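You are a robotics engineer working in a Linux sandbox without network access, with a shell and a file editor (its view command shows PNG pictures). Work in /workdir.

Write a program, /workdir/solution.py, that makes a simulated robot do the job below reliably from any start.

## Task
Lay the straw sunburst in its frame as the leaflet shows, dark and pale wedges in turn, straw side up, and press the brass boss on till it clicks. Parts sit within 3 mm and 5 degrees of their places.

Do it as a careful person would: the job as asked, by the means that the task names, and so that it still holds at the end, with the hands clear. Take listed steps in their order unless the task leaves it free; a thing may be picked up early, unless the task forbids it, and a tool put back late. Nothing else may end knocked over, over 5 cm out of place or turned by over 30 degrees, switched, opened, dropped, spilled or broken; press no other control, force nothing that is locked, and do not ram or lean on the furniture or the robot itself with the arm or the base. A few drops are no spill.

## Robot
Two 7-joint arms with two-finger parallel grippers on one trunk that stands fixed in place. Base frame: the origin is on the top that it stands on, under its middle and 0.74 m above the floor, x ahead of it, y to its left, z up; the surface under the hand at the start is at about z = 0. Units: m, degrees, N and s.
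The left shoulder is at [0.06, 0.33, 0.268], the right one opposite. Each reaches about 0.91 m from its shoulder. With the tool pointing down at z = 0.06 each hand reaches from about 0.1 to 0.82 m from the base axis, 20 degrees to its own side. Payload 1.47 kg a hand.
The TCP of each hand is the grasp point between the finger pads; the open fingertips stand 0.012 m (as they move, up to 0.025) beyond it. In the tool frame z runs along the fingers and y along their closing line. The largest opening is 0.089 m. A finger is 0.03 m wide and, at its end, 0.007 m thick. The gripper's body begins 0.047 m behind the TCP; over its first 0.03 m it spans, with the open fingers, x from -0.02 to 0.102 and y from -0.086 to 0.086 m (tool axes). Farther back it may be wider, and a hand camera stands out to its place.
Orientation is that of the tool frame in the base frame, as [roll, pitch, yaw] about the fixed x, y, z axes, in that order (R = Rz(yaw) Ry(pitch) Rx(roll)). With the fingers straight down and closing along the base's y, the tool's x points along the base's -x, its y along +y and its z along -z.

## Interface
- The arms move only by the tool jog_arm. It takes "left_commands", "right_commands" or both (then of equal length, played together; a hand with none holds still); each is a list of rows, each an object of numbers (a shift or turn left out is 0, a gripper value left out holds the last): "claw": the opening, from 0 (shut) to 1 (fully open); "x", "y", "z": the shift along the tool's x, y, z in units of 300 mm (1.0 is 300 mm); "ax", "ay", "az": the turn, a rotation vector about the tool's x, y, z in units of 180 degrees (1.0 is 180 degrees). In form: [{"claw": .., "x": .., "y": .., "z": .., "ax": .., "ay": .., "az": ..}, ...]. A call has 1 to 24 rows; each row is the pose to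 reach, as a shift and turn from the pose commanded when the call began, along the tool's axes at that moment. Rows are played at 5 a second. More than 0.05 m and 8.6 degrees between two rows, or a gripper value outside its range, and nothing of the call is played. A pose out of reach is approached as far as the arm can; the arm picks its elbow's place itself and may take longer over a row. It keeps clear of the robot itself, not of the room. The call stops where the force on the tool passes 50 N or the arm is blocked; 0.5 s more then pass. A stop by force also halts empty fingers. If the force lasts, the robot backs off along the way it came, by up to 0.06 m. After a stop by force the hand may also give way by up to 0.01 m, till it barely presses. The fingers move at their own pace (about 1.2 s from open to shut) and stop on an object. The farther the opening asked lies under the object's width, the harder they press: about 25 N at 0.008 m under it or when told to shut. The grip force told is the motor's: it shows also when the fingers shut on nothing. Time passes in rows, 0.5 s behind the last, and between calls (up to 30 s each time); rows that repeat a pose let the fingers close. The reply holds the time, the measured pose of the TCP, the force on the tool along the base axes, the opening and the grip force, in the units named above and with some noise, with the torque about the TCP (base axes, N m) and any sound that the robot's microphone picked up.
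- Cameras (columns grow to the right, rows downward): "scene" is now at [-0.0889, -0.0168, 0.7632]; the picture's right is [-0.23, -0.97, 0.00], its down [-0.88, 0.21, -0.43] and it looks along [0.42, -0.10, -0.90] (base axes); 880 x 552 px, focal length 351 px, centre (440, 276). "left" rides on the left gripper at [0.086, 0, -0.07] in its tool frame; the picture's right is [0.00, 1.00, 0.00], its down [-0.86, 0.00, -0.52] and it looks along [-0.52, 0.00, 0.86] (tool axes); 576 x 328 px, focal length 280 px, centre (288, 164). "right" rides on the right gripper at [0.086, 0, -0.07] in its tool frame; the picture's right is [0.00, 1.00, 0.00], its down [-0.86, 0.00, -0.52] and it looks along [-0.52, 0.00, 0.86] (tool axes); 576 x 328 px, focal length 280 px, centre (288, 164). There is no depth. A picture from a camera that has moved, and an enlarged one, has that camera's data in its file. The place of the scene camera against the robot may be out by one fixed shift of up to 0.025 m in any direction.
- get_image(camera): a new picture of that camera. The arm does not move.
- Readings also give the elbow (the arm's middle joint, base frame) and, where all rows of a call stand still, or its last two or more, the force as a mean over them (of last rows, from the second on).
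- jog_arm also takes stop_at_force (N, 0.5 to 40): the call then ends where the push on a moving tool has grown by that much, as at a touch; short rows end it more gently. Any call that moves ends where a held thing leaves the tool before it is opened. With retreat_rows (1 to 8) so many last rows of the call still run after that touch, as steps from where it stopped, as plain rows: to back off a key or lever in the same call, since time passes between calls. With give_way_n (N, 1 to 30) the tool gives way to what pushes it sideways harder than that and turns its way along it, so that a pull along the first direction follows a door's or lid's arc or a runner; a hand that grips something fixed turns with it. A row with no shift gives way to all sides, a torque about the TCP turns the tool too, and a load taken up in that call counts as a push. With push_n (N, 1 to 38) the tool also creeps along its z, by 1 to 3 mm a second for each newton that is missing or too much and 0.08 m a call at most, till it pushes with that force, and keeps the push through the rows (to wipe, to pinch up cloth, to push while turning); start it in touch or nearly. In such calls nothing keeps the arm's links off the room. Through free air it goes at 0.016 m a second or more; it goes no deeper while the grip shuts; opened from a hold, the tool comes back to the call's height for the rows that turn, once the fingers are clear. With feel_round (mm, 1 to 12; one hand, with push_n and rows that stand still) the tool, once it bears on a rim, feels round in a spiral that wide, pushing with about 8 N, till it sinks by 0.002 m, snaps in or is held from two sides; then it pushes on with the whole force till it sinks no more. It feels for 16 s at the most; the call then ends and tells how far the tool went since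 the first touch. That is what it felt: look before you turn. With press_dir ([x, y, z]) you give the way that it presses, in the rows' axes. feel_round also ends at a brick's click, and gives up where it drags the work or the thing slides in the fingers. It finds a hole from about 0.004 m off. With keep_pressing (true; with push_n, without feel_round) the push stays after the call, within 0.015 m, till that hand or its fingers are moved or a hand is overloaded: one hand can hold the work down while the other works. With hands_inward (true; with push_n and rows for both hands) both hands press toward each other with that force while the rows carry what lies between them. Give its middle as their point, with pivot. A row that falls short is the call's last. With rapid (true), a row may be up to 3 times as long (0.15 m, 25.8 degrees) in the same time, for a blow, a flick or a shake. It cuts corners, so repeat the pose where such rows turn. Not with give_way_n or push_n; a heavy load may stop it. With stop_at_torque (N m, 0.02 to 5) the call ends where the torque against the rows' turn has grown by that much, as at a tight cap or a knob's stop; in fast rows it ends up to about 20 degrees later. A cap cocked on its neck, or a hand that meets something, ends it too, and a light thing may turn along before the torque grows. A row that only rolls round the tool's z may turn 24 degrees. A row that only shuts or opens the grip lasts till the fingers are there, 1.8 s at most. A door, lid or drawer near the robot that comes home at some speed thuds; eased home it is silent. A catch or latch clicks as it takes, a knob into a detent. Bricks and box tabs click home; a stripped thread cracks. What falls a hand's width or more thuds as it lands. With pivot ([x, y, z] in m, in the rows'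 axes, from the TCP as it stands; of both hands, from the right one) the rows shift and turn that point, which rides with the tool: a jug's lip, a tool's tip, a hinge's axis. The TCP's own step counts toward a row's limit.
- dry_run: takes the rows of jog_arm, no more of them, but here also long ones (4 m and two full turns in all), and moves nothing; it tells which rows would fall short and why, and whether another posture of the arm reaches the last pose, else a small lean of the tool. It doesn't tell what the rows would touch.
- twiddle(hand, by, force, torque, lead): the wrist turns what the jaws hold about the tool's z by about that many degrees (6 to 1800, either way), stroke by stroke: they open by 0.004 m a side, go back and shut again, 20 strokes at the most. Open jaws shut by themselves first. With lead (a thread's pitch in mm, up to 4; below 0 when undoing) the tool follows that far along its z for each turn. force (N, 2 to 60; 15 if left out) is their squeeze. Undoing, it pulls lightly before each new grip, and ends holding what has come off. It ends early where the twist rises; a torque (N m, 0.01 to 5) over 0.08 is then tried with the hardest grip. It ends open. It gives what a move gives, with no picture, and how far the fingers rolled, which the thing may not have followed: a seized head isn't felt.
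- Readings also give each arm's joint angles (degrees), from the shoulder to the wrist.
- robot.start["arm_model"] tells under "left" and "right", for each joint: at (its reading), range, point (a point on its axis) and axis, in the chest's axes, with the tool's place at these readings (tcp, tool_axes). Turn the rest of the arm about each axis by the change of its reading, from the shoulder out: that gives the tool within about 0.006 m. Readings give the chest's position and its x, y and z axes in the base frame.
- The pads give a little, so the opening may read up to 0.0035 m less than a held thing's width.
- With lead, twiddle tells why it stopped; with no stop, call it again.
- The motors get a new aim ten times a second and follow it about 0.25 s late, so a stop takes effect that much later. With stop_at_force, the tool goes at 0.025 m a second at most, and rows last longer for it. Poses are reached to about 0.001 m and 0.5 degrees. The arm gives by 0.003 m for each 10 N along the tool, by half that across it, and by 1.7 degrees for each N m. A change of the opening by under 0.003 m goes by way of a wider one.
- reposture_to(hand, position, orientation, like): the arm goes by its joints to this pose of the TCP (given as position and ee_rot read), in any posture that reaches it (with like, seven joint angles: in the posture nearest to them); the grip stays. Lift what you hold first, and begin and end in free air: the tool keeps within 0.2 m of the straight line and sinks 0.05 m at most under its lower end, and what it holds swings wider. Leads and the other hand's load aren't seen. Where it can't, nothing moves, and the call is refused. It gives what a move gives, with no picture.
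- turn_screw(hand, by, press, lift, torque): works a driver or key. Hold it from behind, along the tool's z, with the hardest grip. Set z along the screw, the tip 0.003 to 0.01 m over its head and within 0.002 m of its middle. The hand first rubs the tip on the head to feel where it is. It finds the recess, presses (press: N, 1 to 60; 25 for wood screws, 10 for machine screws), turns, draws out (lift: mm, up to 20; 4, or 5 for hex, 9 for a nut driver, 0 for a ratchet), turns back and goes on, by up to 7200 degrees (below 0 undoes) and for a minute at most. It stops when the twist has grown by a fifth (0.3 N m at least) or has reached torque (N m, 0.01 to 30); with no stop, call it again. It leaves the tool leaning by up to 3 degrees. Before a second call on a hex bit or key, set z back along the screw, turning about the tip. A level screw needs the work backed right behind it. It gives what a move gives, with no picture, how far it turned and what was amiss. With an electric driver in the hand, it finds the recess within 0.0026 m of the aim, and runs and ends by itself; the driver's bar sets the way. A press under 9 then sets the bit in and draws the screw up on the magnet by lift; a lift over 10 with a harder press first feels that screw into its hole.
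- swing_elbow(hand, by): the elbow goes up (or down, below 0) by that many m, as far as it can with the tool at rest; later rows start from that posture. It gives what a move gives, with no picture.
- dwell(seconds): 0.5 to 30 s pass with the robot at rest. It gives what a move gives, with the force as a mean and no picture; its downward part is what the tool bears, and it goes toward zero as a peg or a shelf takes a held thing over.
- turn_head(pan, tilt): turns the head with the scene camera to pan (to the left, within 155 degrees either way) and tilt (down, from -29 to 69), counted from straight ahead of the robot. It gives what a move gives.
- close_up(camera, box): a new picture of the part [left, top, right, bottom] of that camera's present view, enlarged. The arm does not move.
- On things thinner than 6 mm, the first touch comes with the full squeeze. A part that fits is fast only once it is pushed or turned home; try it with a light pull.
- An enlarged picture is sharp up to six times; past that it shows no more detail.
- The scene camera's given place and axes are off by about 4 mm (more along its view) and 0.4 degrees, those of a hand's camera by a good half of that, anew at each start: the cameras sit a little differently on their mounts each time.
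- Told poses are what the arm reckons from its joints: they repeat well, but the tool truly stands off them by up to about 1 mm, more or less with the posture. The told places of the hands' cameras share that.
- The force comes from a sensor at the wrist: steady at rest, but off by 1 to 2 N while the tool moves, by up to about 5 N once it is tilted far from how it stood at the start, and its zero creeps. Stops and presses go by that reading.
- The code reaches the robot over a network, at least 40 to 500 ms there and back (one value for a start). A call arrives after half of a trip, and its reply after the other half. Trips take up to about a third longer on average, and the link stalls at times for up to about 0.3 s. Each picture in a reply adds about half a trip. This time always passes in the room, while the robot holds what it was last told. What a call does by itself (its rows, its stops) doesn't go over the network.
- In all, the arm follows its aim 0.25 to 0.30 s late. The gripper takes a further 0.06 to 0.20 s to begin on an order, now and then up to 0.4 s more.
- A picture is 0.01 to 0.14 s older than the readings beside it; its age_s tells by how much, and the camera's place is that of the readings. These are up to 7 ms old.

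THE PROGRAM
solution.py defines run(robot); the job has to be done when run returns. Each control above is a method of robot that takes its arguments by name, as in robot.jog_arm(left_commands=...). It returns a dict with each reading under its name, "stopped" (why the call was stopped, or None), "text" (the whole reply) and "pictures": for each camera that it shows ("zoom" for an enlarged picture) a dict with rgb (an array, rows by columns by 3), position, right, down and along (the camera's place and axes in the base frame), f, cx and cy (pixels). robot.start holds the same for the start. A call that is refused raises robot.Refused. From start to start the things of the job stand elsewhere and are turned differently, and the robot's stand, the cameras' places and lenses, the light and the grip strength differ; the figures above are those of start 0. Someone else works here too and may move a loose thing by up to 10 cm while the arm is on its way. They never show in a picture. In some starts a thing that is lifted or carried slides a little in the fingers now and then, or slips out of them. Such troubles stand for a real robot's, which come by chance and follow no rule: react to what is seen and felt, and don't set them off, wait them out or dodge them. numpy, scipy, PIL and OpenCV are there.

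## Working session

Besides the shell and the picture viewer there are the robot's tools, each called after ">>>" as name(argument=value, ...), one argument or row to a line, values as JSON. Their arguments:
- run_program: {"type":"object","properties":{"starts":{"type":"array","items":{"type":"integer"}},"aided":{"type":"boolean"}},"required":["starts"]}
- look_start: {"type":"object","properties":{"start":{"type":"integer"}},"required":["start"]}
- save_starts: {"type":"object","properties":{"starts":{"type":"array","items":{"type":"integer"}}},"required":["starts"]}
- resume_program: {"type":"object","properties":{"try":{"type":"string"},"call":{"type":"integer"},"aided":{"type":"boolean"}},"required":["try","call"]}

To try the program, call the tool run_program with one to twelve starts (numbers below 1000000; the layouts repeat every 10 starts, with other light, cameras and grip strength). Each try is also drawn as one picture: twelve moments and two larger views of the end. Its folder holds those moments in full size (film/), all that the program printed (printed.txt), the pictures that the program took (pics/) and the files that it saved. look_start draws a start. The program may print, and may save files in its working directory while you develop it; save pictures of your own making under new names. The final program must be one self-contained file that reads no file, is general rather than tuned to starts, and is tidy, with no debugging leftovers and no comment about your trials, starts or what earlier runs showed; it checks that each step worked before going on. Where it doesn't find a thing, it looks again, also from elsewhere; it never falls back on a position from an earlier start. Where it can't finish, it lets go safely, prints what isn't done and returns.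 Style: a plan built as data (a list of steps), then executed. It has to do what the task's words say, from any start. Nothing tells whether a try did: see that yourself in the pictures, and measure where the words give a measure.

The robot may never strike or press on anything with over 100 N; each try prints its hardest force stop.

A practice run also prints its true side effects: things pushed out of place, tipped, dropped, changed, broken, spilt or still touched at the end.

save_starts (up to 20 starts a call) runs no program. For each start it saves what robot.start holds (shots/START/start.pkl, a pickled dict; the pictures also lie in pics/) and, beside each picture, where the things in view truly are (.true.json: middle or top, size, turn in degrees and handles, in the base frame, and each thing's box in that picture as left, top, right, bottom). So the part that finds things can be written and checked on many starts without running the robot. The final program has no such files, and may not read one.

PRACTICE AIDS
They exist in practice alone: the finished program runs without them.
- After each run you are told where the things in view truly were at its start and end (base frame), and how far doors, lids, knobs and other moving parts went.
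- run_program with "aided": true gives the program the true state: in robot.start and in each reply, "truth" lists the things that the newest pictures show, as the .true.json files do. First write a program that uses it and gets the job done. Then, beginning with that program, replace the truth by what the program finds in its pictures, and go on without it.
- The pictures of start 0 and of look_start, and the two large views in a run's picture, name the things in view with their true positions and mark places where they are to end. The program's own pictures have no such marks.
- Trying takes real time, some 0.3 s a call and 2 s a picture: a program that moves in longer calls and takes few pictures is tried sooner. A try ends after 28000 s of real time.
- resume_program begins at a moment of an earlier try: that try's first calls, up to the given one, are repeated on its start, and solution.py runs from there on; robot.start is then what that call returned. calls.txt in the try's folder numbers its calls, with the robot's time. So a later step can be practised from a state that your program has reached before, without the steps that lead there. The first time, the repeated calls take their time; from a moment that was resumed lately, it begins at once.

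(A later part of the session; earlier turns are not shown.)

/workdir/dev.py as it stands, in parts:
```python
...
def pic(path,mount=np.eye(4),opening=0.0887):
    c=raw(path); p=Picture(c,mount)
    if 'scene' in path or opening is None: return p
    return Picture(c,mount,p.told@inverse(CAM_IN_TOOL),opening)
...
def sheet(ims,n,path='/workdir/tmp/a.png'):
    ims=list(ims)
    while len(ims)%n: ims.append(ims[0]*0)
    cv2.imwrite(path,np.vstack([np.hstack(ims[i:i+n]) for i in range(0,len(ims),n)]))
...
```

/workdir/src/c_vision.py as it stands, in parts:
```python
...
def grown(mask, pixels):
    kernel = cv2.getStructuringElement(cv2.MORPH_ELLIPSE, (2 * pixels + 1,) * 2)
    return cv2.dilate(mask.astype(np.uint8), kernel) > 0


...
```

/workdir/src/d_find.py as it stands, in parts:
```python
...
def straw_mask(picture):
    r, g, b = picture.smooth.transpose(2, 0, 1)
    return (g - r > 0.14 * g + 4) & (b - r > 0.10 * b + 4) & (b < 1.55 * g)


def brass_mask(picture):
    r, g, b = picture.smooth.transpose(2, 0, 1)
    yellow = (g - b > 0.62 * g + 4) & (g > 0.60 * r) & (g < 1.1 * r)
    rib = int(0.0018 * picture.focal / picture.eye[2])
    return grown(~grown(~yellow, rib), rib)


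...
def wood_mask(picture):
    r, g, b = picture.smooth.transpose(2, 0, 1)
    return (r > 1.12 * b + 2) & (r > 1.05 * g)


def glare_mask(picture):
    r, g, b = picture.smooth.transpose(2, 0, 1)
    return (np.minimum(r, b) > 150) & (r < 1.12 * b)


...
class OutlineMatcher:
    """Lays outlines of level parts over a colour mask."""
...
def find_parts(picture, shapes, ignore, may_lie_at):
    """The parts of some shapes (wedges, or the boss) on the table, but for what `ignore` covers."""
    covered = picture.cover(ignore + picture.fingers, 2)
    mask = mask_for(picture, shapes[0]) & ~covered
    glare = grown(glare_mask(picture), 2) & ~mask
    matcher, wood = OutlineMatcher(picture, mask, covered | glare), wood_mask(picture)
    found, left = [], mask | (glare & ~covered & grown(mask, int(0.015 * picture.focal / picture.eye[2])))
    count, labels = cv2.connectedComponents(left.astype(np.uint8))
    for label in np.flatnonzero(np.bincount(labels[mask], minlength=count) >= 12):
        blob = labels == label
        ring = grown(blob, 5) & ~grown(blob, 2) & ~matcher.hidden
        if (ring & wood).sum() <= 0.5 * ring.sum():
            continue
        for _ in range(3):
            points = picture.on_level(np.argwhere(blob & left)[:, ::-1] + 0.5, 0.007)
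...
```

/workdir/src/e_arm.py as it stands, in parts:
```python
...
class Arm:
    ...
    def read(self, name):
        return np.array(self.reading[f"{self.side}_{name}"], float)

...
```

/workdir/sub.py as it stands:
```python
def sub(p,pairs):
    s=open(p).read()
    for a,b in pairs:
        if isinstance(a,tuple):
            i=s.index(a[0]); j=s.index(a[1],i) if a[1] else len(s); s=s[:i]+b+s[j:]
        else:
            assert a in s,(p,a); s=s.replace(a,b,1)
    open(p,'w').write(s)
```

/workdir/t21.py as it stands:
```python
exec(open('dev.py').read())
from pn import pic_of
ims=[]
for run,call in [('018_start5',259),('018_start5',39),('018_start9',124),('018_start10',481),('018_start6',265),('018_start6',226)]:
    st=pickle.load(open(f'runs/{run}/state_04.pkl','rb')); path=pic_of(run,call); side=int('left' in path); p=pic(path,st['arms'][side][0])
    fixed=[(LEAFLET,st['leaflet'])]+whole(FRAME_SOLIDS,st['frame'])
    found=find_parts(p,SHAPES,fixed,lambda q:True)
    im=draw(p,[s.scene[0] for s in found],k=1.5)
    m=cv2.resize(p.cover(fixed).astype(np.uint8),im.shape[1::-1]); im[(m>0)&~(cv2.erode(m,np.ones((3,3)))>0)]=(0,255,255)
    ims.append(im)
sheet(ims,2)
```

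```bash
cd /workdir && cat src/d_trace.py src/e_arm.py src/f_grip.py
```

```text
# ---------------------------------------------------------------------------------------------
# Tracing a stray part, which may lie on any face and on top of other things
# ---------------------------------------------------------------------------------------------

def tints(colours):
    """Colours as two hues and a brightness, each in units of its usual spread."""
    r, g, b = np.moveaxis(colours, -1, 0)
    total = r + g + b + 40
    return np.stack([(g + b - 2 * r) / total / 0.16, (g - b) / total / 0.10, np.log(total) / 0.45], -1)


class Evidence:
    """For each pixel, how much better each colour of a missing solid explains it than a known scene does."""

    STEP, WORST, ANYTHING = 2, 6.0, 3.0
    DEEP_SHADES = np.array([(14, 26, 16), (24, 48, 48)], float)

    def __init__(self, picture, scene, solid):
        self.picture, self.solid = picture, solid
        grid = np.stack(np.meshgrid(*[np.arange(1, size, self.STEP) for size in picture.size]), -1)
        depth, known = picture.expected(scene, grid.reshape(-1, 2))
        self.depth, known = depth.reshape(grid.shape[:2]), known.reshape(*grid.shape[:2], 3)
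        seen = sampled(picture.smooth, grid)
        seen = tints(seen * np.clip(np.nanmedian(known / (seen + 1), axis=(0, 1)), 0.7, 1.4))

        def misfit(colours, worst):
            return np.fmin(((seen - tints(colours)) ** 2).sum(-1), worst)

        base = np.min([misfit(np.roll(known, shift, (0, 1)), self.ANYTHING)
                       for shift in product((-1, 0, 1), repeat=2)], axis=0)
        clear = ~grown(glare_mask(picture), 4)[grid[..., 1], grid[..., 0]]
        misfits = np.array([misfit(colour, self.WORST) for colour in solid.palette])
        misfits[1] = np.min([misfits[1]] + [misfit(colour, self.WORST) for colour in self.DEEP_SHADES], axis=0)
        self.gains = (base - misfits) * clear

    def cells(self, points):
        """The rows and columns at which points show, and whether nothing known hides them."""
        pixels = self.picture.project(points)
        columns, rows = np.moveaxis(np.clip(pixels, 0, self.picture.size - 2).astype(int) // self.STEP, -1, 0)
        distance = np.linalg.norm(points - self.picture.eye, axis=-1)
        return rows, columns, self.picture.inside(pixels) & (distance < self.depth[rows, columns] + 0.002)

    def near(self, points):
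        """How much of the missing solid's colours shows round some points."""
        rows, columns, shown = self.cells(points)
        return cv2.GaussianBlur(np.maximum(self.gains.max(0), 0), (0, 0), 7)[rows, columns] * shown

    def merits(self, places, points, faces):
        """The gain that the solid brings at each of some poses, given the points of its skin there."""
        rows, columns, shown = self.cells(points)
        normals = self.solid.planes[faces, :3] @ places[:, :3, :3].transpose(0, 2, 1)
        facing = np.maximum((unit(self.picture.eye - points) * normals).sum(-1), 0)
        return (self.gains[self.solid.shades(places)[:, faces], rows, columns] * facing * shown).mean(1)


class Relief:
    """The heights of a scene's tops round a place."""

    STEP, SIZE = 0.001, 600

    def __init__(self, scene, place):
        self.origin = place[:2, 3] - self.STEP * self.SIZE / 2
        self.heights = np.zeros((self.SIZE, self.SIZE))
        for solid, local in scene:
            corners = carried(local, solid.corners)
            outline = cv2.convexHull(np.float32((corners[:, :2] - self.origin) / self.STEP))[:, 0]
            covered = fill(np.zeros(self.heights.shape, np.uint8), outline)
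            self.heights = np.maximum(self.heights, covered * corners[:, 2].max())
        self.heights = cv2.erode(self.heights, np.ones((3, 3), np.uint8))

    def clearances(self, points):
        cells = np.clip(((points[..., :2] - self.origin) / self.STEP).astype(int), 0, self.SIZE - 1)
        return points[..., 2] - self.heights[cells[..., 1], cells[..., 0]]


def levelled(pictures, shape, fit, scene):
    """A fit made anew with the part flat on the table, if it is nearly so and the pictures agree."""
    lie = shape.lies[lie_of(shape, fit.place)]
    lying = fit.place @ lie
    if tilt_of(lying) > 8 or lying[2, 3] > 0.004:
        return fit
    level = fit_pose(pictures, [(shape.solid, inverse(lie))], pose(*lying[:2, 3], 0, yaw_of(lying)), scene, LEVEL, (4, 3, 2))
    return Fit(level.place @ inverse(lie), level.support, level.count) if level.support > fit.support - 0.08 else fit


def trace(pictures, shape, lead, scene):
    """The pose of a part that lies within a hand's length of some place, among a known scene; or None."""
    views, relief = [Evidence(picture, scene, shape.solid) for picture in pictures], Relief(scene, lead)

    def merits(places, count):
        skin, faces = shape.solid.skin(count)
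        points = carried_by_each(places, skin)
        gaps = relief.clearances(points)
        sunk, afloat = np.maximum(-gaps - 0.001, 0).mean(1), np.maximum(gaps.min(1) - 0.001, 0)
        propped = gaps.mean(1) - shape.height / 2
        gain = 4 * np.mean([view.merits(places, points, faces) for view in views], axis=0)
        return gain - sunk / 0.001 - afloat / 0.01 - np.maximum(propped, 0) / 0.04

    spots = np.array([(x, y, 0) for x, y in product(np.arange(-0.16, 0.161, 0.008), repeat=2)]) + lead[:3, 3]
    spots[:, 2] += 0.008 - relief.clearances(spots)
    spots = spots[np.argsort(-sum(view.near(spots) for view in views))[:150]]
    starts = []
    for lie in shape.lies:
        places = np.array([pose(x, y, 0, yaw) for x, y, _ in spots for yaw in range(0, 360, 15)]) @ inverse(lie)
        gaps = relief.clearances(carried_by_each(places, shape.solid.skin(120)[0]))
        places[:, 2, 3] -= np.percentile(gaps, 8, axis=1)
        starts += list(places[np.argsort(-merits(places, 120))[:10]])

    places, random = np.array(starts), np.random.default_rng(0)
    for keep, size, count in ((40, 1.0, 120), (16, 0.6, 240), (8, 0.3, 480), (4, 0.15, 960)):
        places = places[np.argsort(-merits(places, count))[:keep]]
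        for _ in range(8):
            steps = random.normal(size=(30, 6)) * (random.random((30, 6)) < 0.5) * (0.006, 0.003, 0.003, 10, 5, 5)
            around = places[:, None] @ np.array([np.eye(4)] + [motion(step * size) for step in steps])
            best = merits(around.reshape(-1, 4, 4), count).reshape(len(places), -1).argmax(1)
            places = around[np.arange(len(places)), best]

    fits = [fit_pose(pictures, whole([shape.solid]), place, scene, (0.003,) * 3 + (4.0,) * 3, (5, 3, 2, 2))
            for place in [*places, lead]]
    fits = [levelled(pictures, shape, fit, scene) for fit in fits]
    worth = merits(np.array([fit.place for fit in fits]), 960)
    best = int(np.argmax(worth + [fit.support for fit in fits]))
    dev('traced', merits(places, 960), worth, np.array([fit.support for fit in fits]), fits[best].count, 'lie', lie_of(shape, fits[best].place), 'tilt', tilt_of(fits[best].place @ shape.lies[lie_of(shape, fits[best].place)]), fits[best].place[:3, 3] * 1e3, yaw_of(fits[best].place))  # DEV
    sure = worth[best] > 0.1 and fits[best].support > max(0.55, 0.85 - worth[best])
    return fits[best].place if sure else None


# ---------------------------------------------------------------------------------------------
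# The arms
# ---------------------------------------------------------------------------------------------

FULL_OPENING = 0.089
DOWN = np.diag([1.0, -1.0, -1.0, 1.0])
POLE = whole([prism(rectangle(-0.06, 0.09, -0.035, 0.035), 0.07, 0.13), prism(circle(0.055, 12), 0, 0.8)])
ARM_FOOT = prism(circle(0.066, 12), 0, 0.30)
TURNING_PLACES = [(x, y) for x in np.arange(0.25, 0.56, 0.05) for y in np.arange(-0.65, 0.66, 0.05)]


class Trouble(Exception):
    """Something didn't go as planned; the step may be tried again."""


class Impasse(Exception):
    """The job can't be finished."""


def hand_at(x, y, z, heading):
    """A tool pose with the fingers down and the camera standing out toward `heading`."""
    return pose(x, y, z, heading) @ DOWN


def raised(place, by):
    return pose(z=by) @ place


def at_height(place, z):
    return raised(place, z - place[2, 3])


def backed(tool, by):
    """A tool pose drawn back along the fingers."""
    return tool @ pose(z=-by)


def finger_points(opening):
    """Points on the ends of both fingers, in the tool's axes."""
    layers = ((0.0, 0.0072), (0.0075, 0.0072), (0.0075, 0.0145), (0.016, 0.0145), (0.030, 0.0145))
    return np.vstack([stacked(dotted(rectangle(-0.015, 0.015, opening / 2, opening / 2 + thick) * (1, s), 0.003),
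                              tip_length(opening) - up) for up, thick in layers for s in (1, -1)])


def hand_points(opening):
    """Points on the whole hand with its camera and wrist, in the tool's axes."""
    knuckle, finger = max(0.06, 0.042 + opening / 2), opening / 2 + 0.012
    return np.vstack([stacked(dotted(rectangle(-0.016, 0.016, -finger, finger), 0.02), 0.025, -0.01),
                      stacked(dotted(rectangle(-0.022, 0.022, -knuckle, knuckle), 0.03), -0.047, -0.08),
                      stacked(dotted(rectangle(-0.022, 0.104, -0.05, 0.05), 0.03), -0.047, -0.08),
                      stacked(dotted(rectangle(-0.042, 0.104, -0.05, 0.05), 0.03), -0.09, -0.13),
                      stacked(circle(0.055, 12), -0.17, -0.21, -0.25, -0.30)])


def swept(a, b, turn):
    """Poses that lead straight from a to b while turning so far about the vertical."""
    count = int(abs(turn) // 80) + 1
    lean = step_between(pose(yaw=turn) @ a, b) * (0, 0, 0, 1, 1, 1)
    poses = []
    for share in np.arange(1, count + 1) / count:
        place = pose(yaw=turn * share) @ a @ motion(lean * share)
        place[:3, 3] = a[:3, 3] + (b[:3, 3] - a[:3, 3]) * share
        poses.append(place)
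    return poses


def in_steps(poses, pace):
    """The way through some poses, cut into rows of at most `pace` metres and 8 degrees."""
    way = []
    for a, b in zip(poses, poses[1:]):
        step = step_between(a, b)
        count = int(max(np.linalg.norm(step[:3]) / pace, np.linalg.norm(step[3:]) / 8.0)) + 1
        way += [a @ motion(step * k / count) for k in range(1, count + 1)]
    return way


class Arm:
    """One arm with its gripper and camera."""

    REST = hand_at(0.34, 0.0, 0.30, 0.0)
    PARKED, PARK_BEARING = hand_at(0.46, 0.0, 0.38, 0.0), 80.0

    def __init__(self, robot, side):
        self.robot, self.side, self.reading = robot, side, robot.start
        self.sign = 1 if side == "right" else -1
        self.base = pose(*np.add(robot.start["chest position"], robot.start["arm_model"][side]["point"][0])[:2])
        self.mount, self.frame = np.eye(4), None
        self.parked = self.clicked = False

    def read(self, name):
        return np.array(self.reading[f"{self.side}_{name}"], float)

    @property
    def tool(self):
        place = np.eye(4)
        place[:3, :3] = Rotation.from_euler("xyz", self.read("ee_rot"), degrees=True).as_matrix()
        place[:3, 3] = self.read("position")
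        return place

    @property
    def opening(self):
        return float(self.read("opening"))

    def look(self):
        data = self.robot.get_image(camera=self.side)["pictures"][self.side]
        return Picture(data, self.mount, self.tool, self.opening)

    # -- Planning

    def bearing(self, place):
        """The direction in which a pose lies from the arm's base."""
        x, y = place[:2, 3] - self.base[:2, 3]
        return np.degrees(np.arctan2(y, x))

    def twist(self, tool):
        """About the angle that the last joint has at a tool pose."""
        return wrapped(self.bearing(tool) - yaw_of(tool))

    def stretch(self, tool):
        """How far the wrist is from the arm's base at a tool pose."""
        return apart(backed(tool, 0.27), self.base)

    def distance_to(self, tool):
        return np.linalg.norm(self.tool[:3, 3] - tool[:3, 3])

    def may_reach(self, tool):
        """A quick guess, ahead of a dry run."""
        return 0.19 < self.stretch(tool) < 0.82 and abs(self.twist(tool)) < 168

    def route(self, goal, points, obstacles, start=None):
        """Poses that take some points on the tool to a goal clear of obstacles, or None."""
        if start is None:
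            start = self.tool
            wound = 360 * round((self.sign * self.read("joint angles")[6] - self.twist(start)) / 360)
        else:
            wound = 0
        turn = self.bearing(goal) - self.bearing(start) + self.twist(start) + wound - self.twist(goal)

        def margins(poses):
            cloud, wrist = carried_by_each(poses, points), [self.stretch(place) - 0.21 for place in poses]
            return np.array([wrist] + [room_for(cloud, [obstacle]) for obstacle in obstacles]).T

        def ways():
            yield swept(start, goal, turn)
            ends, height = np.array([start[:2, 3], goal[:2, 3]]), (start[2, 3] + goal[2, 3]) / 2
            for spot in sorted(TURNING_PLACES, key=lambda spot: np.linalg.norm(ends - spot, axis=1).sum()):
                before, after = start.copy(), goal.copy()
                before[:3, 3] = after[:3, 3] = (*spot, height)
                yield [before] + swept(before, after, turn) + [goal]

        needed = np.minimum(margins([start, goal]).min(0) - 0.003, 0.025)
        return next((way for way in ways() if (margins(in_steps([start] + way, 0.03)) >= needed).all()), None)

    def can_follow(self, poses, opening):
        try:
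            return "every row is in reach" in self.robot.dry_run(**self.rows(poses, opening))["text"]
        except self.robot.Refused:
            return False

    # -- Moving

    def rows(self, poses, opening):
        rows, turn = [], np.zeros(3)
        for target in poses:
            shift, short = np.split(step_between(self.tool, target), 2)
            turn = short + 360 * unit(short) * round((turn - short) @ unit(short) / 360)
            rows.append(dict(zip(("x", "y", "z", "ax", "ay", "az"), np.r_[shift / 0.3, turn / 180].tolist())))
            if opening is not None:
                rows[-1]["claw"] = float(np.clip(opening / FULL_OPENING, 0.0, 1.0))
        return {f"{self.side}_commands": rows}

    def play(self, poses, opening=None, **options):
        """Run through up to 24 poses; returns why the call was stopped, or None."""
        try:
            self.reading = self.robot.jog_arm(**self.rows(poses, opening), **options)
        except self.robot.Refused as refusal:
            raise Trouble(f"a move was refused ({refusal})") from refusal
        heard = " ".join(re.findall(r"^heard.*", self.reading["text"], re.MULTILINE))
        for sound in re.findall(r"snap|click|pop", heard):
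            self.clicked = sound != "pop"
        return self.reading["stopped"]

    def move(self, poses, opening=None, pace=0.04, **options):
        """Go through some poses, or raise Trouble. Rows that follow a push end short and are made up for."""
        way = in_steps([self.tool] + poses, pace)
        for first in range(0, len(way), 20):
            part = way[first:first + 20]
            stop = self.play(part, opening, **options)
            if not stop and 0.006 < self.distance_to(part[-1]) < 0.02:
                stop = self.play(part[-1:], opening, **options)
            if stop or self.distance_to(part[-1]) > 0.006:
                raise Trouble(f"the {self.side} arm stopped short ({stop})")

    def settle(self, target):
        """Go to a pose close by, as exactly as the motors can."""
        for _ in range(3):
            self.move([target], pace=0.006)
            error = step_between(self.tool, target)
            if np.linalg.norm(error[:2]) < 0.0003 and abs(error[5]) < 0.25:
                return

    def feel_down(self, target, pace=0.001, force=3.0):
        """Go down toward a pose till something is touched; returns how far above it the tool ends."""
        way = in_steps([self.tool, target], pace)
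        for first in range(0, len(way), 24):
            if self.play(way[first:first + 24], stop_at_force=force):
                break
        return self.tool[2, 3] - target[2, 3]

    def set_opening(self, opening):
        self.play([self.tool] * 2, opening)

    def rest(self, parked=False):
        """Take up a plain posture high over the table: facing ahead, or parked out to the side."""
        target, posture = self.base @ self.REST, [0.0, -27.0, 0.0, 131.0, 0.0, 76.0, 0.0]
        if parked:
            target = self.base @ pose(yaw=-self.sign * self.PARK_BEARING) @ self.PARKED
            posture = [-self.PARK_BEARING, -8.0, 0.0, 97.0, 0.0, 90.0, 0.0]
        angles = Rotation.from_matrix(target[:3, :3]).as_euler("xyz", degrees=True)
        try:
            self.reading = self.robot.reposture_to(hand=self.side, position=target[:3, 3].tolist(),
                                                   orientation=angles.tolist(), like=posture)
        except self.robot.Refused as refusal:
            raise Trouble(f"the {self.side} arm can't take up a plain posture ({refusal})") from refusal
        self.parked = parked

    @property
    def askew(self):
        """Whether the elbow has drifted far to one side."""
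        return np.abs(self.read("joint angles")[[2, 4]]).max() > 45.0


# ---------------------------------------------------------------------------------------------
# Grips
# ---------------------------------------------------------------------------------------------

PAD_HALF = 0.015
LAY, TURN_OVER, SHIFT = "lay", "turn over", "shift"


@dataclass(eq=False)
class Grip:
    """A way to take a part: to lay it, to turn it over, or only to shift it to a better place.

    `tool` is the tool's pose in the part's axes and `span` the part's width across the fingers then;
    `held` is the part's pose in the tool's axes once the fingers have squared it.
    """
    purpose: str
    tool: np.ndarray
    span: float
    held: np.ndarray
    cost: float
    attitude: tuple


def tool_on(shape, lie, middle, heading, lean, height):
    """The pose of the tool whose fingertips straddle a lying part at some x, and the part's width there."""
    stance, edges = shape.lies[lie] @ pose(x=middle, yaw=heading), shape.solid.edges
    outline = carried(inverse(stance), np.linspace(edges[:, 0], edges[:, 1], 2400 // len(edges)).reshape(-1, 3))
    across = outline[np.abs(outline[:, 0]) <= PAD_HALF, 1]
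    span, height = np.ptp(across), height + PAD_HALF * abs(np.sin(np.radians(lean)))
    stance = stance @ pose(y=(across.max() + across.min()) / 2, z=height)
    return stance @ motion([0, 0, 0, 0, lean, 0]) @ pose(z=tip_length(min(span, FULL_OPENING))) @ DOWN, span


def deep_height(shape):
    """How high over a part's underside the fingertips are in a deep grip."""
    return max(0.0017, 0.4 * shape.finger_height)


@cache
def grips_for(shape, lie, purpose):
    """The grips on a lying part that serve a purpose, best first.

    A wedge tapers, so the pads pinch it with the edges nearer its wide end: `along` is how far from
    its centre of mass. To be turned over it is taken near its tip, which leaves room for the other hand.
    """
    rough = purpose == SHIFT
    if shape is BOSS:
        stances = [(0.0, heading, heading, 0.0) for heading in range(0, 360, 15)]
    else:
        last = -0.015 if purpose == TURN_OVER else min(shape.outline[1:3, 0].min() - 0.003, 0.021)
        stances = [(along - PAD_HALF, end + slant, end, abs(along) / 0.008 + abs(slant) / 15 + end / 120)
                   for along in np.arange(-0.024, last, 0.008 if rough else 0.004)
                   for end in (0, 180) for slant in ((0, 15, -15, 30, -30) if rough else [0])]
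    deep = deep_height(shape) if lie <= UPSIDE_DOWN else 0.002
    depths = [(0, shape.finger_height if purpose == LAY else deep, 0.0)]
    if rough:
        depths += [(lean, deep, abs(lean) / 8) for lean in (8, -8, 16, -16, 24, -24)]
        depths += [(0, shape.height - 0.0035, 2.0)]
    grips = []
    for (middle, heading, squared, cost), (lean, height, extra) in product(stances, depths):
        pinch_rise = max(0.0, -2 * PAD_HALF * np.sin(np.radians(lean)) * np.cos(np.radians(squared)))
        if shape is BOSS or height + pinch_rise < shape.height - 0.003:
            tool, span = tool_on(shape, lie, middle, heading, lean, height)
            held = inverse(tool_on(shape, lie, middle, squared, lean, height)[0])
            grips.append(Grip(purpose, tool, span, held, cost + extra, (heading, lean)))
    return sorted((grip for grip in grips if grip.span < FULL_OPENING - 0.010), key=lambda grip: grip.cost)


def finger_room(tool, opening, scene):
    """How far the fingers stay off those solids of a scene that stand higher than their tips."""
    points = carried(tool, finger_points(opening))
    lowest = points[:, 2].min()
    near = [(solid, place) for solid, place in scene
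            if apart(place, tool) < 0.25 and carried(place, solid.corners)[:, 2].max() > lowest]
    return room_for(points, near) if near else np.inf


def opening_for(tool, span, scene):
    """The opening with which the fingers best go down round a part, and the least room they then have."""
    choices = []
    for margin in (0.006, 0.004, 0.0025):
        opening = min(span + 2 * margin, FULL_OPENING)
        choices.append((opening, min(margin, finger_room(tool, opening, scene))))
        if choices[-1][1] >= margin:
            break
    return max(choices, key=lambda choice: choice[1])


def part_points(shape, place):
    """Points round the foot and the top of a part."""
    return carried(place, stacked(dotted(shape.outline, 0.01), 0.0, shape.height))


def fingertips_on(point, attitude):
    """The pose, at some attitude, in which the shut fingertips touch a point from above."""
    tips = carried(attitude, finger_points(0.0))
    return pose(*(point - tips[tips[:, 2] < tips[:, 2].min() + 0.0005].mean(0))) @ attitude
```

```bash
cd /workdir && cat devtail.py dev.py pn.py lg.sh t2.py; cat tmp/t2_after.txt | tail -30
```

```text
import time,pickle,base64,zlib
np.set_printoptions(precision=2,suppress=True,linewidth=200)
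def mm(step): return np.r_[step[:3]*1e3,step[3:]]
CLOCK=[0,0,'']
LOWEST={}; SPENT=Counter(); T0=time.time(); RESUME=None
LOG=open('log.txt','w'); TRUTH=[None]; CASES=[0]; DROP=0.0; RNG=np.random.default_rng()
def dev(*a): print(f'[{CLOCK[0]:.0f}s #{CLOCK[1]} w{time.time()-T0:.0f}]',*[round(float(x),2) if isinstance(x,(float,np.floating)) else x for x in a],file=LOG,flush=True)
def dev_case(job,pictures,shape,lead,arm):
    CASES[0]+=1; dev('case',CASES[0],shape.name)
    st=dev_state(job,-1); st.update(shape=shape.name,lead=lead,side=job.arms.index(arm),truth=TRUTH[-3:],
      pictures=[dict(jpg=cv2.imencode('.png',p.rgb.astype(np.uint8))[1],f=p.focal,centre=p.centre,camera=p.camera,tool=p.tool) for p in pictures])
    pickle.dump(st,open(f'case_{CASES[0]:02d}.pkl','wb'))
def dev_drop(job,arm,way):
    if RNG.random()>=DROP or tilt_of(arm.tool)>30 or tilt_of(way[-1])>30 or not job.over_frame(way[-1][:3,3]): return
    steps=in_steps([arm.tool]+way,0.03); near=[i for i,T in enumerate(steps) if job.over_frame(T[:3,3],0.02)]
    k=int(RNG.choice(near+near[:2])); wild=RNG.random()<0.4
    arm.move(steps[:k+1],pace=0.031)
    if wild: arm.move([raised(arm.tool,0.03)@motion([0,0,0,RNG.choice([-1,1])*RNG.uniform(25,40),0,0])])
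    dev('INJECTED DROP',wild); arm.set_opening(FULL_OPENING); raise Trouble('injected drop')
def dev_time(): dev('time',{k:round(v) for k,v in SPENT.items()},'cpu',round(time.process_time()),'wall start',time.strftime('%H:%M:%S',time.gmtime(T0)))
def dev_stock(job,picture,found):
    dev('stock',len(job.loose),'found',' '.join(f"{s.shape.name.split()[-1]}({s.place[0,3]*1e3:.0f},{s.place[1,3]*1e3:.0f},{s.place[2,3]*1e3:.0f},{yaw_of(s.place):.0f};{s.doubt*1e3:.1f})" for s in found))
def dev_state(job,index):
    return dict(index=index,call=CLOCK[1],frame=job.frame,leaflet=job.leaflet,frame_in_scene=job.frame_in_scene,laid=job.laid,
        loose=[(s.shape.name,s.place,s.doubt) for s in job.loose],arms=[(a.mount,a.frame,a.parked) for a in job.arms])
def dev_load(job,st):
    job.frame,job.leaflet,job.frame_in_scene,job.laid=st['frame'],st['leaflet'],st['frame_in_scene'],st['laid']
    by={s.name:s for s in SHAPES+[BOSS]}
    job.loose=[Sighting(by[n],p,d) for n,p,d in st['loose'] if n in by]
    for a,(m,f,pk) in zip(job.arms,st['arms']): a.mount,a.frame,a.parked=m,f,pk
def dev_step(job,index):
    if RESUME is not None:
        if index<RESUME['index']: return True
        if index==RESUME['index']: dev_load(job,RESUME); CLOCK[1]+=RESUME['call']
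    pickle.dump(dev_state(job,index),open(f'state_{index:02d}.pkl','wb'))
    return False
class Spy:
    STD=('clock','left_','right_','chest','head pan','right joints','left joints','taken')
    def __init__(s,r):
        s.r=r; s.start=r.start; s.Refused=r.Refused
        if RESUME is not None:
            s.start={'arm_model':{'left':{'point':[[.06,.33,0]]},'right':{'point':[[.06,-.33,0]]}},**r.start,**s.dwell(seconds=0.5)}
    def __getattr__(s,n):
        f=getattr(s.r,n)
        def g(**k):
            CLOCK[1]+=1; t=time.time()
            try: o=f(**k)
            finally: SPENT[n]+=time.time()-t; SPENT['n_'+n]+=1
            CLOCK[0]=o.get('clock',CLOCK[0])
            for side in ('left','right'):
                if side+'_elbow' in o and n not in ('get_image','dry_run'):
                    e=o[side+'_elbow']
                    if e[2]<0.2 and e[2]<LOWEST.get(side,1)-0.01: LOWEST[side]=e[2]; dev('LOW ELBOW',side,e,o[side+'_joint angles'])
            if n=='get_image': TRUTH.append(o.get('truth')); del TRUTH[:-4]
            if n=='dry_run':
                if 'every row' not in o['text']: dev('  dry:',o['text'][:130].replace('\n',' '))
            elif n not in ('close_up','get_image'):
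                for l in o['text'].split('\n'):
                    if not l.startswith(s.STD) and 'changed by as much' not in l and 'the force' not in l[:60]: dev('  >>',n,l[:200])
            return o
        return g
import glob,json,pickle,time,sys
src=''.join(open(f).read() for f in sorted(glob.glob('/workdir/src/*.py')))
exec(compile(src,'solution','exec'))
def dev(*a): print(*[round(float(x),2) if isinstance(x,(float,np.floating)) else x for x in a])
np.set_printoptions(precision=2,suppress=True,linewidth=170)
CAM_IN_TOOL=np.eye(4); CAM_IN_TOOL[:3,:3]=Rotation.from_matrix(np.array([[0,1,0],[-.855,0,-.5186],[-.5186,0,.855]]).T).as_matrix(); CAM_IN_TOOL[:3,3]=[.0854,0,-.07]
def raw(path):
    c=json.load(open(path[:-4]+'.json')); c['rgb']=cv2.imread(path)[:,:,::-1].copy(); return c
def pic(path,mount=np.eye(4),opening=0.0887):
    c=raw(path); p=Picture(c,mount)
    if 'scene' in path or opening is None: return p
    return Picture(c,mount,p.told@inverse(CAM_IN_TOOL),opening)
def draw(p,scene=(),matches=(),k=2,img=None):
    im=cv2.resize(p.rgb[:,:,::-1].astype(np.uint8),None,fx=k,fy=k,interpolation=cv2.INTER_CUBIC) if img is None else img
    for s,T in list(scene):
        for a,b in p.project(carried(T,s.edges)):
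            cv2.line(im,tuple(np.round((a*k-.5)*16).astype(int).tolist()),tuple(np.round((b*k-.5)*16).astype(int).tolist()),(255,0,255),1,cv2.LINE_AA,4)
    for m in matches:
        for q,e in zip(m.pixels,m.errors()):
            cv2.circle(im,tuple((q*k).astype(int).tolist()),1,(0,255,0) if abs(e)<1 else (0,0,255),-1)
    return im
def sheet(ims,n,path='/workdir/tmp/a.png'):
    ims=list(ims)
    while len(ims)%n: ims.append(ims[0]*0)
    cv2.imwrite(path,np.vstack([np.hstack(ims[i:i+n]) for i in range(0,len(ims),n)]))
def mm(step): return np.r_[step[:3]*1e3,step[3:]]
import glob,os
def pic_of(run,call):
    """path of the picture taken by call number"""
    calls=[int(l.split()[0]) for l in open(f'runs/{run}/calls.txt') if 'get_image' in l or 'close_up' in l]
    pics=sorted((p for p in glob.glob(f'runs/{run}/pics/*.png') if not os.path.basename(p).startswith('000')),key=lambda p:int(os.path.basename(p).split('_')[0]))
    assert len(calls)==len(pics),(len(calls),len(pics))
    return pics[calls.index(call)]
#!/bin/bash
# lg.sh RUN : brief log
grep -v -E '\] (stock|frame|choices|no |fit )' runs/$1*/log.txt | cut -c1-${2:-170}
from dev import *
def kind(sh): return {0:.062,1:.088,2:.128,3:.129,4:.107,5:.129,6:.128,7:.088}[SHAPES.index(sh)]
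def lv(p): return p[0]>-.12 and min(np.hypot(p[0]-.06,p[1]-.33),np.hypot(p[0]-.06,p[1]+.33))<.8
for s in range(10):
    truth=[t for c in ('scene','left','right') for t in json.load(open(f'shots/{s}/pics/000_{c}.true.json'))['things']]
    for c in ('scene','left','right'):
        p=pic(f'shots/{s}/pics/000_{c}.png'); t=time.time()
        if c=='scene':
            fr=find_frame(p,.03)
            if fr is not None: p.camera=raised(p.camera,-fr[2,3])
            lf=find_leaflet(p); ign=[(LEAFLET,lf)] if lf is not None else []
        t=time.time()
        F=find_parts(p,SHAPES,ign,lv); B=find_parts(p,[BOSS],ign,lv); dt=time.time()-t
        good=[];bad=[]
        for f in F:
            mid=carried(f.place,np.r_[(f.shape.outline.max(0)+f.shape.outline.min(0))/2,0])
            tr=min(truth,key=lambda t:np.linalg.norm(t['centre'][:2]-mid[:2])); d=np.linalg.norm(tr['centre'][:2]-mid[:2])
            ok=d<.04 and tr['size'][0]==kind(f.shape) and abs(wrapped(tr['yaw']-yaw_of(f.place)))<12
            (good if ok else bad).append(round(f.doubt*1e3,1) if ok else (round(f.doubt*1e3,1),mid[:2].round(2).tolist()))
        print(s,c,round(dt,1),'good',np.sort(good),'bad',[(float(a),b) for a,b in bad],'boss',[(round(float(b.doubt)*1e3,1),b.place[:2,3].round(2).tolist()) for b in B])
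0 scene 1.1 good [1.4 1.7 1.7 2.  2.1 2.2 2.2 2.5 2.5 2.6 2.6 2.8 3.  4.4] bad [] boss [(2.1, [0.44, -0.0])]
0 left 0.4 good [1.3 1.4 1.4 1.5 2. ] bad [] boss [(2.3, [0.45, -0.01])]
0 right 0.5 good [1.2 1.3 1.4 3.2 4.9] bad [(6.0, [0.46, -0.45]), (5.2, [0.51, 0.41])] boss [(1.5, [0.45, -0.01])]
1 scene 1.1 good [1.3 1.4 1.4 1.4 1.5 1.5 1.6 1.7 1.7 1.7 2.  2.1 2.1 2.2 2.9] bad [] boss [(2.1, [0.47, -0.23])]
1 left 0.4 good [1.1 1.2 1.5 1.6 3.5 3.7] bad [(5.2, [0.43, 0.79])] boss []
1 right 0.4 good [1.  1.  1.5 2.1 4.2] bad [] boss [(1.6, [0.46, -0.24])]
2 scene 1.2 good [1.4 1.4 1.5 1.6 1.6 1.6 1.7 1.8 1.8 1.8 1.9 2.  2.1 2.1 2.2 2.5] bad [] boss [(1.8, [0.53, -0.15])]
2 left 0.3 good [1.2 1.2 1.5] bad [] boss []
2 right 0.6 good [1.2 1.8 2.  2.  2.1 2.3 4. ] bad [] boss [(1.3, [0.53, -0.15])]
3 scene 1.0 good [1.3 1.5 1.7 1.9 1.9 1.9 1.9 2.3 2.3 2.4 2.5 2.7 2.8 3.1 4. ] bad [] boss [(2.0, [0.49, -0.25])]
3 left 0.3 good [1.1 1.1 1.5 1.8] bad [] boss []
3 right 0.7 good [1.7 2.  2.1 2.2 2.8 3. ] bad [] boss [(1.6, [0.48, -0.25])]
4 scene 1.1 good [1.1 1.4 1.5 1.7 1.9 2.  2.  2.1 2.2 2.2 2.2 2.4 3.1 3.9] bad [] boss [(1.9, [0.52, -0.15]), (6.1, [0.38, 0.72])]
4 left 0.3 good [2.6 2.8 3.3 4.5] bad [] boss []
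4 right 0.8 good [1.1 1.5 1.8 1.8 1.9 2.1 3.7 3.7 3.9] bad [(6.2, [0.41, -0.39])] boss [(1.6, [0.52, -0.14])]
5 scene 1.0 good [1.9 2.2 2.4 2.5 2.5 2.5 2.6 2.6 2.6 2.7 2.9 3. ] bad [] boss [(2.7, [0.5, -0.11])]
5 left 0.4 good [0.9 1.  1.4 1.4 1.8] bad [(4.5, [0.46, 0.75])] boss [(2.4, [0.49, -0.11])]
5 right 0.3 good [1.8 1.9 2.2] bad [] boss [(1.1, [0.5, -0.11])]
6 scene 1.0 good [1.2 1.4 1.5 1.6 1.6 1.7 1.9 1.9 1.9 2.  2.  2.2 2.4] bad [(2.5, [0.56, -0.68])] boss [(2.0, [0.49, -0.18])]
6 left 0.5 good [0.9 1.  1.2 2.9 3.7] bad [(5.1, [0.48, 0.73])] boss []
6 right 0.7 good [1.2 1.4 1.9 2.  2.1 2.2] bad [] boss [(1.3, [0.49, -0.18])]
7 scene 1.1 good [1.4 1.7 1.8 1.9 1.9 2.  2.2 2.3 2.4 2.5 2.6 2.9 2.9 3.3] bad [] boss [(2.6, [0.48, -0.2])]
7 left 0.3 good [1.1 1.3 2.3] bad [] boss []
7 right 0.5 good [1.2 2.2 2.4 3.9 4.  4.4 4.7] bad [] boss [(1.2, [0.48, -0.2])]
8 scene 0.9 good [1.5 1.6 1.6 2.  2.  2.2 2.2 2.3 2.4 2.7 2.7] bad [] boss [(2.3, [0.49, -0.21])]
8 left 0.2 good [1.3] bad [] boss []
8 right 0.3 good [1.  1.6 1.9 4.1] bad [] boss [(1.0, [0.49, -0.21])]
9 scene 1.2 good [1.9 1.9 2.4 2.5 2.5 2.6 2.8 2.8 2.9 3.7 4.1 4.4] bad [(2.5, [0.44, -0.36])] boss [(2.1, [0.55, 0.07])]
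9 left 0.4 good [1.5 1.9 3.5 4.3] bad [] boss [(2.5, [0.55, 0.07])]
9 right 0.4 good [2.4 2.8 3.6 3.7] bad [(5.5, [0.57, -0.53])] boss [(1.7, [0.55, 0.07])]
```

```bash
cd /workdir && export OMP_NUM_THREADS=1 && cat > tmp/e.py <<'EOF'
from sub import sub
sub('src/d_find.py',[('''    glare = grown(glare_mask(picture), 2) & ~mask
    matcher, wood = OutlineMatcher(picture, mask, covered | glare), wood_mask(picture)
''','''    shine, wood = glare_mask(picture), wood_mask(picture)
    glare = (grown(shine, 2) | grown(shine, 14) & ~wood) & ~mask
    matcher = OutlineMatcher(picture, mask, covered | glare)
''')])
EOF
PYTHONPATH=. python tmp/e.py && cat >> t21.py <<'EOF'
EOF
sed -i 's/^    im=draw(p,\[s.scene\[0\] for s in found\],k=1.5)/    print(run,call,[(s.shape.name,round(s.doubt*1e3,1),(s.place[:2,3]*1e3).round().tolist()) for s in found]); im=draw(p,[s.scene[0] for s in found],k=1.5)/' t21.py; python t21.py; python t2.py > tmp/t2_new.txt; diff <(cut -d' ' -f1,2,4- tmp/t2_after.txt) <(cut -d' ' -f1,2,4- tmp/t2_new.txt)
```

```text
018_start5 259 [('dark wedge 3', np.float64(1.9), [340.0, 207.0]), ('pale wedge 2', np.float64(3.5), [249.0, 312.0])]
018_start5 39 [('pale wedge 6', np.float64(2.4), [512.0, -464.0]), ('dark wedge 3', np.float64(1.3), [463.0, -372.0]), ('dark wedge 7', np.float64(4.2), [440.0, -576.0])]
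018_start9 124 [('pale wedge 6', np.float64(4.8), [445.0, 64.0]), ('dark wedge 3', np.float64(2.3), [356.0, 200.0]), ('dark wedge 7', np.float64(3.1), [289.0, 307.0]), ('pale wedge 0', np.float64(4.4), [322.0, -16.0]), ('pale wedge 0', np.float64(5.1), [232.0, -32.0])]
018_start10 481 [('pale wedge 0', np.float64(5.4), [386.0, 81.0]), ('pale wedge 2', np.float64(3.8), [222.0, 38.0])]
018_start6 265 [('pale wedge 6', np.float64(3.1), [423.0, -14.0]), ('dark wedge 3', np.float64(1.7), [475.0, -349.0]), ('pale wedge 6', np.float64(5.1), [387.0, -471.0]), ('pale wedge 0', np.float64(2.8), [218.0, -185.0]), ('pale wedge 0', np.float64(4.4), [349.0, -614.0]), ('pale wedge 0', np.float64(5.0), [176.0, -458.0])]
018_start6 226 [('dark wedge 5', np.float64(3.9), [546.0, -673.0]), ('pale wedge 2', np.float64(1.2), [516.0, -533.0]), ('pale wedge 4', np.float64(1.1), [334.0, -612.0]), ('pale wedge 6', np.float64(1.1), [378.0, -472.0]), ('dark wedge 7', np.float64(3.4), [483.0, -338.0]), ('pale wedge 0', np.float64(1.9), [179.0, -460.0])]
1,6c1,6
< 0 scene good [1.4 1.7 1.7 2.  2.1 2.2 2.2 2.5 2.5 2.6 2.6 2.8 3.  4.4] bad [] boss [(2.1, [0.44, -0.0])]
< 0 left good [1.3 1.4 1.4 1.5 2. ] bad [] boss [(2.3, [0.45, -0.01])]
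< 0 right good [1.2 1.3 1.4 3.2 4.9] bad [(6.0, [0.46, -0.45]), (5.2, [0.51, 0.41])] boss [(1.5, [0.45, -0.01])]
< 1 scene good [1.3 1.4 1.4 1.4 1.5 1.5 1.6 1.7 1.7 1.7 2.  2.1 2.1 2.2 2.9] bad [] boss [(2.1, [0.47, -0.23])]
< 1 left good [1.1 1.2 1.5 1.6 3.5 3.7] bad [(5.2, [0.43, 0.79])] boss []
< 1 right good [1.  1.  1.5 2.1 4.2] bad [] boss [(1.6, [0.46, -0.24])]
---
> 0 scene good [1.4 1.7 1.7 2.  2.1 2.2 2.5 2.5 2.6 2.6 3.6 3.7 4.9 5.9] bad [] boss [(2.1, [0.44, -0.0])]
> 0 left good [1.3 1.4 2.  2.5 3.6] bad [] boss [(2.3, [0.45, -0.01])]
> 0 right good [1.2 1.3 1.4 4.4 5.2] bad [(6.0, [0.46, -0.45]), (5.2, [0.51, 0.41])] boss [(1.5, [0.45, -0.01])]
> 1 scene good [1.3 1.4 1.4 1.4 1.5 1.5 1.6 1.7 1.7 2.  2.1 2.1 2.2 2.4] bad [] boss [(2.1, [0.47, -0.23])]
> 1 left good [1.1 1.2 1.5 3.3 4.4 5.5] bad [(6.4, [0.35, 0.0]), (5.6, [0.41, 0.79])] boss [(5.5, [0.3, 0.66]), (5.3, [0.39, 0.66])]
> 1 right good [1.  1.5 2.1 3.3 4.2] bad [] boss [(1.6, [0.46, -0.24])]
9,16c9,16
< 2 right good [1.2 1.8 2.  2.  2.1 2.3 4. ] bad [] boss [(1.3, [0.53, -0.15])]
< 3 scene good [1.3 1.5 1.7 1.9 1.9 1.9 1.9 2.3 2.3 2.4 2.5 2.7 2.8 3.1 4. ] bad [] boss [(2.0, [0.49, -0.25])]
< 3 left good [1.1 1.1 1.5 1.8] bad [] boss []
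< 3 right good [1.7 2.  2.1 2.2 2.8 3. ] bad [] boss [(1.6, [0.48, -0.25])]
< 4 scene good [1.1 1.4 1.5 1.7 1.9 2.  2.  2.1 2.2 2.2 2.2 2.4 3.1 3.9] bad [] boss [(1.9, [0.52, -0.15]), (6.1, [0.38, 0.72])]
< 4 left good [2.6 2.8 3.3 4.5] bad [] boss []
< 4 right good [1.1 1.5 1.8 1.8 1.9 2.1 3.7 3.7 3.9] bad [(6.2, [0.41, -0.39])] boss [(1.6, [0.52, -0.14])]
< 5 scene good [1.9 2.2 2.4 2.5 2.5 2.5 2.6 2.6 2.6 2.7 2.9 3. ] bad [] boss [(2.7, [0.5, -0.11])]
---
> 2 right good [1.8 2.  2.3 3.1 3.2 3.9] bad [(5.4, [0.31, -0.38])] boss [(1.3, [0.53, -0.15])]
> 3 scene good [1.3 1.5 1.7 1.9 1.9 1.9 2.3 2.3 2.4 2.5 3.1 3.3 4.3 4.9 5.9] bad [] boss [(2.0, [0.49, -0.25])]
> 3 left good [1.1 1.5 1.9 2.8] bad [] boss [(5.4, [0.44, 0.61])]
> 3 right good [2.  2.1 2.7 2.8 3.  3.7] bad [] boss [(1.6, [0.48, -0.25])]
> 4 scene good [1.1 1.4 1.9 2.  2.  2.1 2.2 2.2 2.4 4.  5.6 6.  6.5] bad [(6.5, [0.49, 0.85])] boss [(1.9, [0.52, -0.15]), (6.2, [0.38, 0.72])]
> 4 left good [2.6 3.3 3.5 4.6] bad [] boss [(5.4, [0.36, 0.72])]
> 4 right good [1.1 1.8 1.9 2.1 3.  3.9 5.1 5.6 6.2] bad [(6.2, [0.41, -0.39])] boss [(1.6, [0.52, -0.14])]
> 5 scene good [1.9 2.2 2.4 2.5 2.5 2.5 2.6 2.6 2.7 2.9 3.  4.1] bad [] boss [(2.7, [0.5, -0.11])]
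18,20c18,20
< 5 right good [1.8 1.9 2.2] bad [] boss [(1.1, [0.5, -0.11])]
< 6 scene good [1.2 1.4 1.5 1.6 1.6 1.7 1.9 1.9 1.9 2.  2.  2.2 2.4] bad [(2.5, [0.56, -0.68])] boss [(2.0, [0.49, -0.18])]
< 6 left good [0.9 1.  1.2 2.9 3.7] bad [(5.1, [0.48, 0.73])] boss []
---
> 5 right good [2.  2.2 2.8] bad [] boss [(1.1, [0.5, -0.11])]
> 6 scene good [1.2 1.4 1.5 1.6 1.7 1.9 1.9 1.9 2.2 2.2 2.4 3.2 4.5] bad [(2.5, [0.56, -0.68])] boss [(2.0, [0.49, -0.18])]
> 6 left good [0.9 1.  1.2 2.9] bad [(6.2, [0.4, -0.03])] boss [(5.5, [0.37, 0.63]), (5.3, [0.44, 0.61])]
22c22
< 7 scene good [1.4 1.7 1.8 1.9 1.9 2.  2.2 2.3 2.4 2.5 2.6 2.9 2.9 3.3] bad [] boss [(2.6, [0.48, -0.2])]
---
> 7 scene good [1.4 1.7 1.8 1.9 2.  2.2 2.3 2.4 2.5 2.9 2.9 3.2 4.7 5.7] bad [] boss [(2.6, [0.48, -0.2])]
26,30c26,30
< 8 left good [1.3] bad [] boss []
< 8 right good [1.  1.6 1.9 4.1] bad [] boss [(1.0, [0.49, -0.21])]
< 9 scene good [1.9 1.9 2.4 2.5 2.5 2.6 2.8 2.8 2.9 3.7 4.1 4.4] bad [(2.5, [0.44, -0.36])] boss [(2.1, [0.55, 0.07])]
< 9 left good [1.5 1.9 3.5 4.3] bad [] boss [(2.5, [0.55, 0.07])]
< 9 right good [2.4 2.8 3.6 3.7] bad [(5.5, [0.57, -0.53])] boss [(1.7, [0.55, 0.07])]
---
> 8 left good [2.9] bad [] boss [(5.3, [0.45, 0.67])]
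> 8 right good [1.2 1.9 3.2 5.1] bad [] boss [(1.0, [0.49, -0.21])]
> 9 scene good [1.9 1.9 2.4 2.5 2.5 2.8 2.9 4.  5.5 6.3 6.6] bad [(2.5, [0.44, -0.36])] boss [(2.1, [0.55, 0.07])]
> 9 left good [1.5 3.8 4.1 4.3] bad [] boss [(2.5, [0.55, 0.07])]
> 9 right good [2.4 3.3 3.6 5.2] bad [(5.5, [0.57, -0.53])] boss [(1.7, [0.55, 0.07])]
```

```bash
cd /workdir && export OMP_NUM_THREADS=1 && cat > tmp/e.py <<'EOF'
from sub import sub
sub('src/d_find.py',[('''    shine, wood = glare_mask(picture), wood_mask(picture)
    glare = (grown(shine, 2) | grown(shine, 14) & ~wood) & ~mask
    matcher = OutlineMatcher(picture, mask, covered | glare)
''','''    glare = (grown(glare_mask(picture), 2) | halo_mask(picture)) & ~mask
    matcher, wood = OutlineMatcher(picture, mask, covered | glare), wood_mask(picture)
'''),('''@dataclass(eq=False)
class Sighting:''','''def halo_mask(picture):
    """The grey round a patch of glare, where it washes out the colour of straw."""
    grey = ~straw_mask(picture) & ~wood_mask(picture) & (picture.smooth.min(2) > 50)
    broad = grown(~grown(~grey, 2), 3)
    return broad & grown(broad & grey & glare_mask(picture), 14)


@dataclass(eq=False)
class Sighting:''')])
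EOF
PYTHONPATH=. python tmp/e.py ; python t21.py; python t2.py > tmp/t2_new.txt; diff <(cut -d' ' -f1,2,4- tmp/t2_after.txt) <(cut -d' ' -f1,2,4- tmp/t2_new.txt)
```

```text
018_start5 259 [('dark wedge 3', np.float64(1.8), [338.0, 207.0]), ('pale wedge 2', np.float64(3.5), [249.0, 312.0])]
018_start5 39 [('pale wedge 6', np.float64(2.4), [512.0, -464.0]), ('dark wedge 3', np.float64(1.0), [463.0, -372.0]), ('dark wedge 7', np.float64(4.2), [440.0, -576.0])]
018_start9 124 [('pale wedge 6', np.float64(4.8), [445.0, 64.0]), ('dark wedge 3', np.float64(1.8), [356.0, 200.0]), ('dark wedge 7', np.float64(3.1), [289.0, 307.0]), ('dark wedge 7', np.float64(3.9), [330.0, -17.0]), ('pale wedge 0', np.float64(4.7), [232.0, -31.0])]
018_start10 481 [('pale wedge 0', np.float64(5.4), [386.0, 81.0]), ('pale wedge 2', np.float64(3.4), [223.0, 38.0])]
018_start6 265 [('pale wedge 6', np.float64(1.5), [421.0, -14.0]), ('dark wedge 3', np.float64(1.7), [475.0, -349.0]), ('pale wedge 6', np.float64(5.1), [387.0, -471.0]), ('pale wedge 0', np.float64(2.8), [218.0, -185.0]), ('pale wedge 0', np.float64(4.4), [349.0, -614.0]), ('pale wedge 0', np.float64(5.0), [176.0, -458.0])]
018_start6 226 [('dark wedge 5', np.float64(3.9), [546.0, -673.0]), ('pale wedge 2', np.float64(1.2), [516.0, -533.0]), ('pale wedge 4', np.float64(1.1), [334.0, -612.0]), ('pale wedge 6', np.float64(1.1), [378.0, -472.0]), ('dark wedge 7', np.float64(3.4), [483.0, -338.0]), ('pale wedge 0', np.float64(1.9), [179.0, -460.0])]
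1c1
< 0 scene good [1.4 1.7 1.7 2.  2.1 2.2 2.2 2.5 2.5 2.6 2.6 2.8 3.  4.4] bad [] boss [(2.1, [0.44, -0.0])]
---
> 0 scene good [1.4 1.7 1.7 2.  2.1 2.2 2.2 2.5 2.5 2.6 2.6 2.8 3.  4.4] bad [(5.2, [0.21, -0.43])] boss [(2.1, [0.44, -0.0])]
5c5
< 1 left good [1.1 1.2 1.5 1.6 3.5 3.7] bad [(5.2, [0.43, 0.79])] boss []
---
> 1 left good [1.1 1.2 1.5 1.6 3.5 3.7] bad [] boss [(5.5, [0.3, 0.66]), (5.4, [0.39, 0.66])]
13,14c13,14
< 4 scene good [1.1 1.4 1.5 1.7 1.9 2.  2.  2.1 2.2 2.2 2.2 2.4 3.1 3.9] bad [] boss [(1.9, [0.52, -0.15]), (6.1, [0.38, 0.72])]
< 4 left good [2.6 2.8 3.3 4.5] bad [] boss []
---
> 4 scene good [1.1 1.4 1.5 1.7 1.9 2.  2.  2.1 2.2 2.2 2.2 2.4 3.1 3.9] bad [(5.4, [0.47, 0.83])] boss [(1.9, [0.52, -0.15]), (6.4, [0.37, 0.71])]
> 4 left good [2.6 2.8 3.3 4.5] bad [] boss [(5.6, [0.36, 0.71])]
19,20c19,20
< 6 scene good [1.2 1.4 1.5 1.6 1.6 1.7 1.9 1.9 1.9 2.  2.  2.2 2.4] bad [(2.5, [0.56, -0.68])] boss [(2.0, [0.49, -0.18])]
< 6 left good [0.9 1.  1.2 2.9 3.7] bad [(5.1, [0.48, 0.73])] boss []
---
> 6 scene good [1.2 1.4 1.5 1.6 1.7 1.9 1.9 1.9 1.9 2.  2.  2.2 2.4] bad [(2.5, [0.56, -0.68])] boss [(2.0, [0.49, -0.18])]
> 6 left good [0.9 1.  1.2 2.9 3.7] bad [(5.0, [0.48, 0.73])] boss [(5.5, [0.37, 0.63]), (5.6, [0.45, 0.61])]
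26c26
< 8 left good [1.3] bad [] boss []
---
> 8 left good [1.3] bad [] boss [(5.5, [0.45, 0.67])]
28c28
< 9 scene good [1.9 1.9 2.4 2.5 2.5 2.6 2.8 2.8 2.9 3.7 4.1 4.4] bad [(2.5, [0.44, -0.36])] boss [(2.1, [0.55, 0.07])]
---
> 9 scene good [1.9 1.9 2.4 2.5 2.5 2.6 2.8 2.8 2.9 3.7 4.  4.4] bad [(2.5, [0.44, -0.36])] boss [(2.1, [0.55, 0.07])]
```

```bash
cd /workdir && export OMP_NUM_THREADS=1 && cat > t23.py <<'EOF'
exec(open('dev.py').read())
ims=[]
for path in ['shots/1/pics/000_left.png','shots/6/pics/000_left.png']:
    p=pic(path); im=p.rgb[:,:,::-1].astype(np.uint8).copy(); im2=im.copy(); im2[halo_mask(p)]=(0,0,255); im2[straw_mask(p)]=(0,255,0); im2[brass_mask(p)]=(255,0,0)
    ims+=[im,im2]
sheet(ims,2)
EOF
python t23.py
```

```text
(no output)
```

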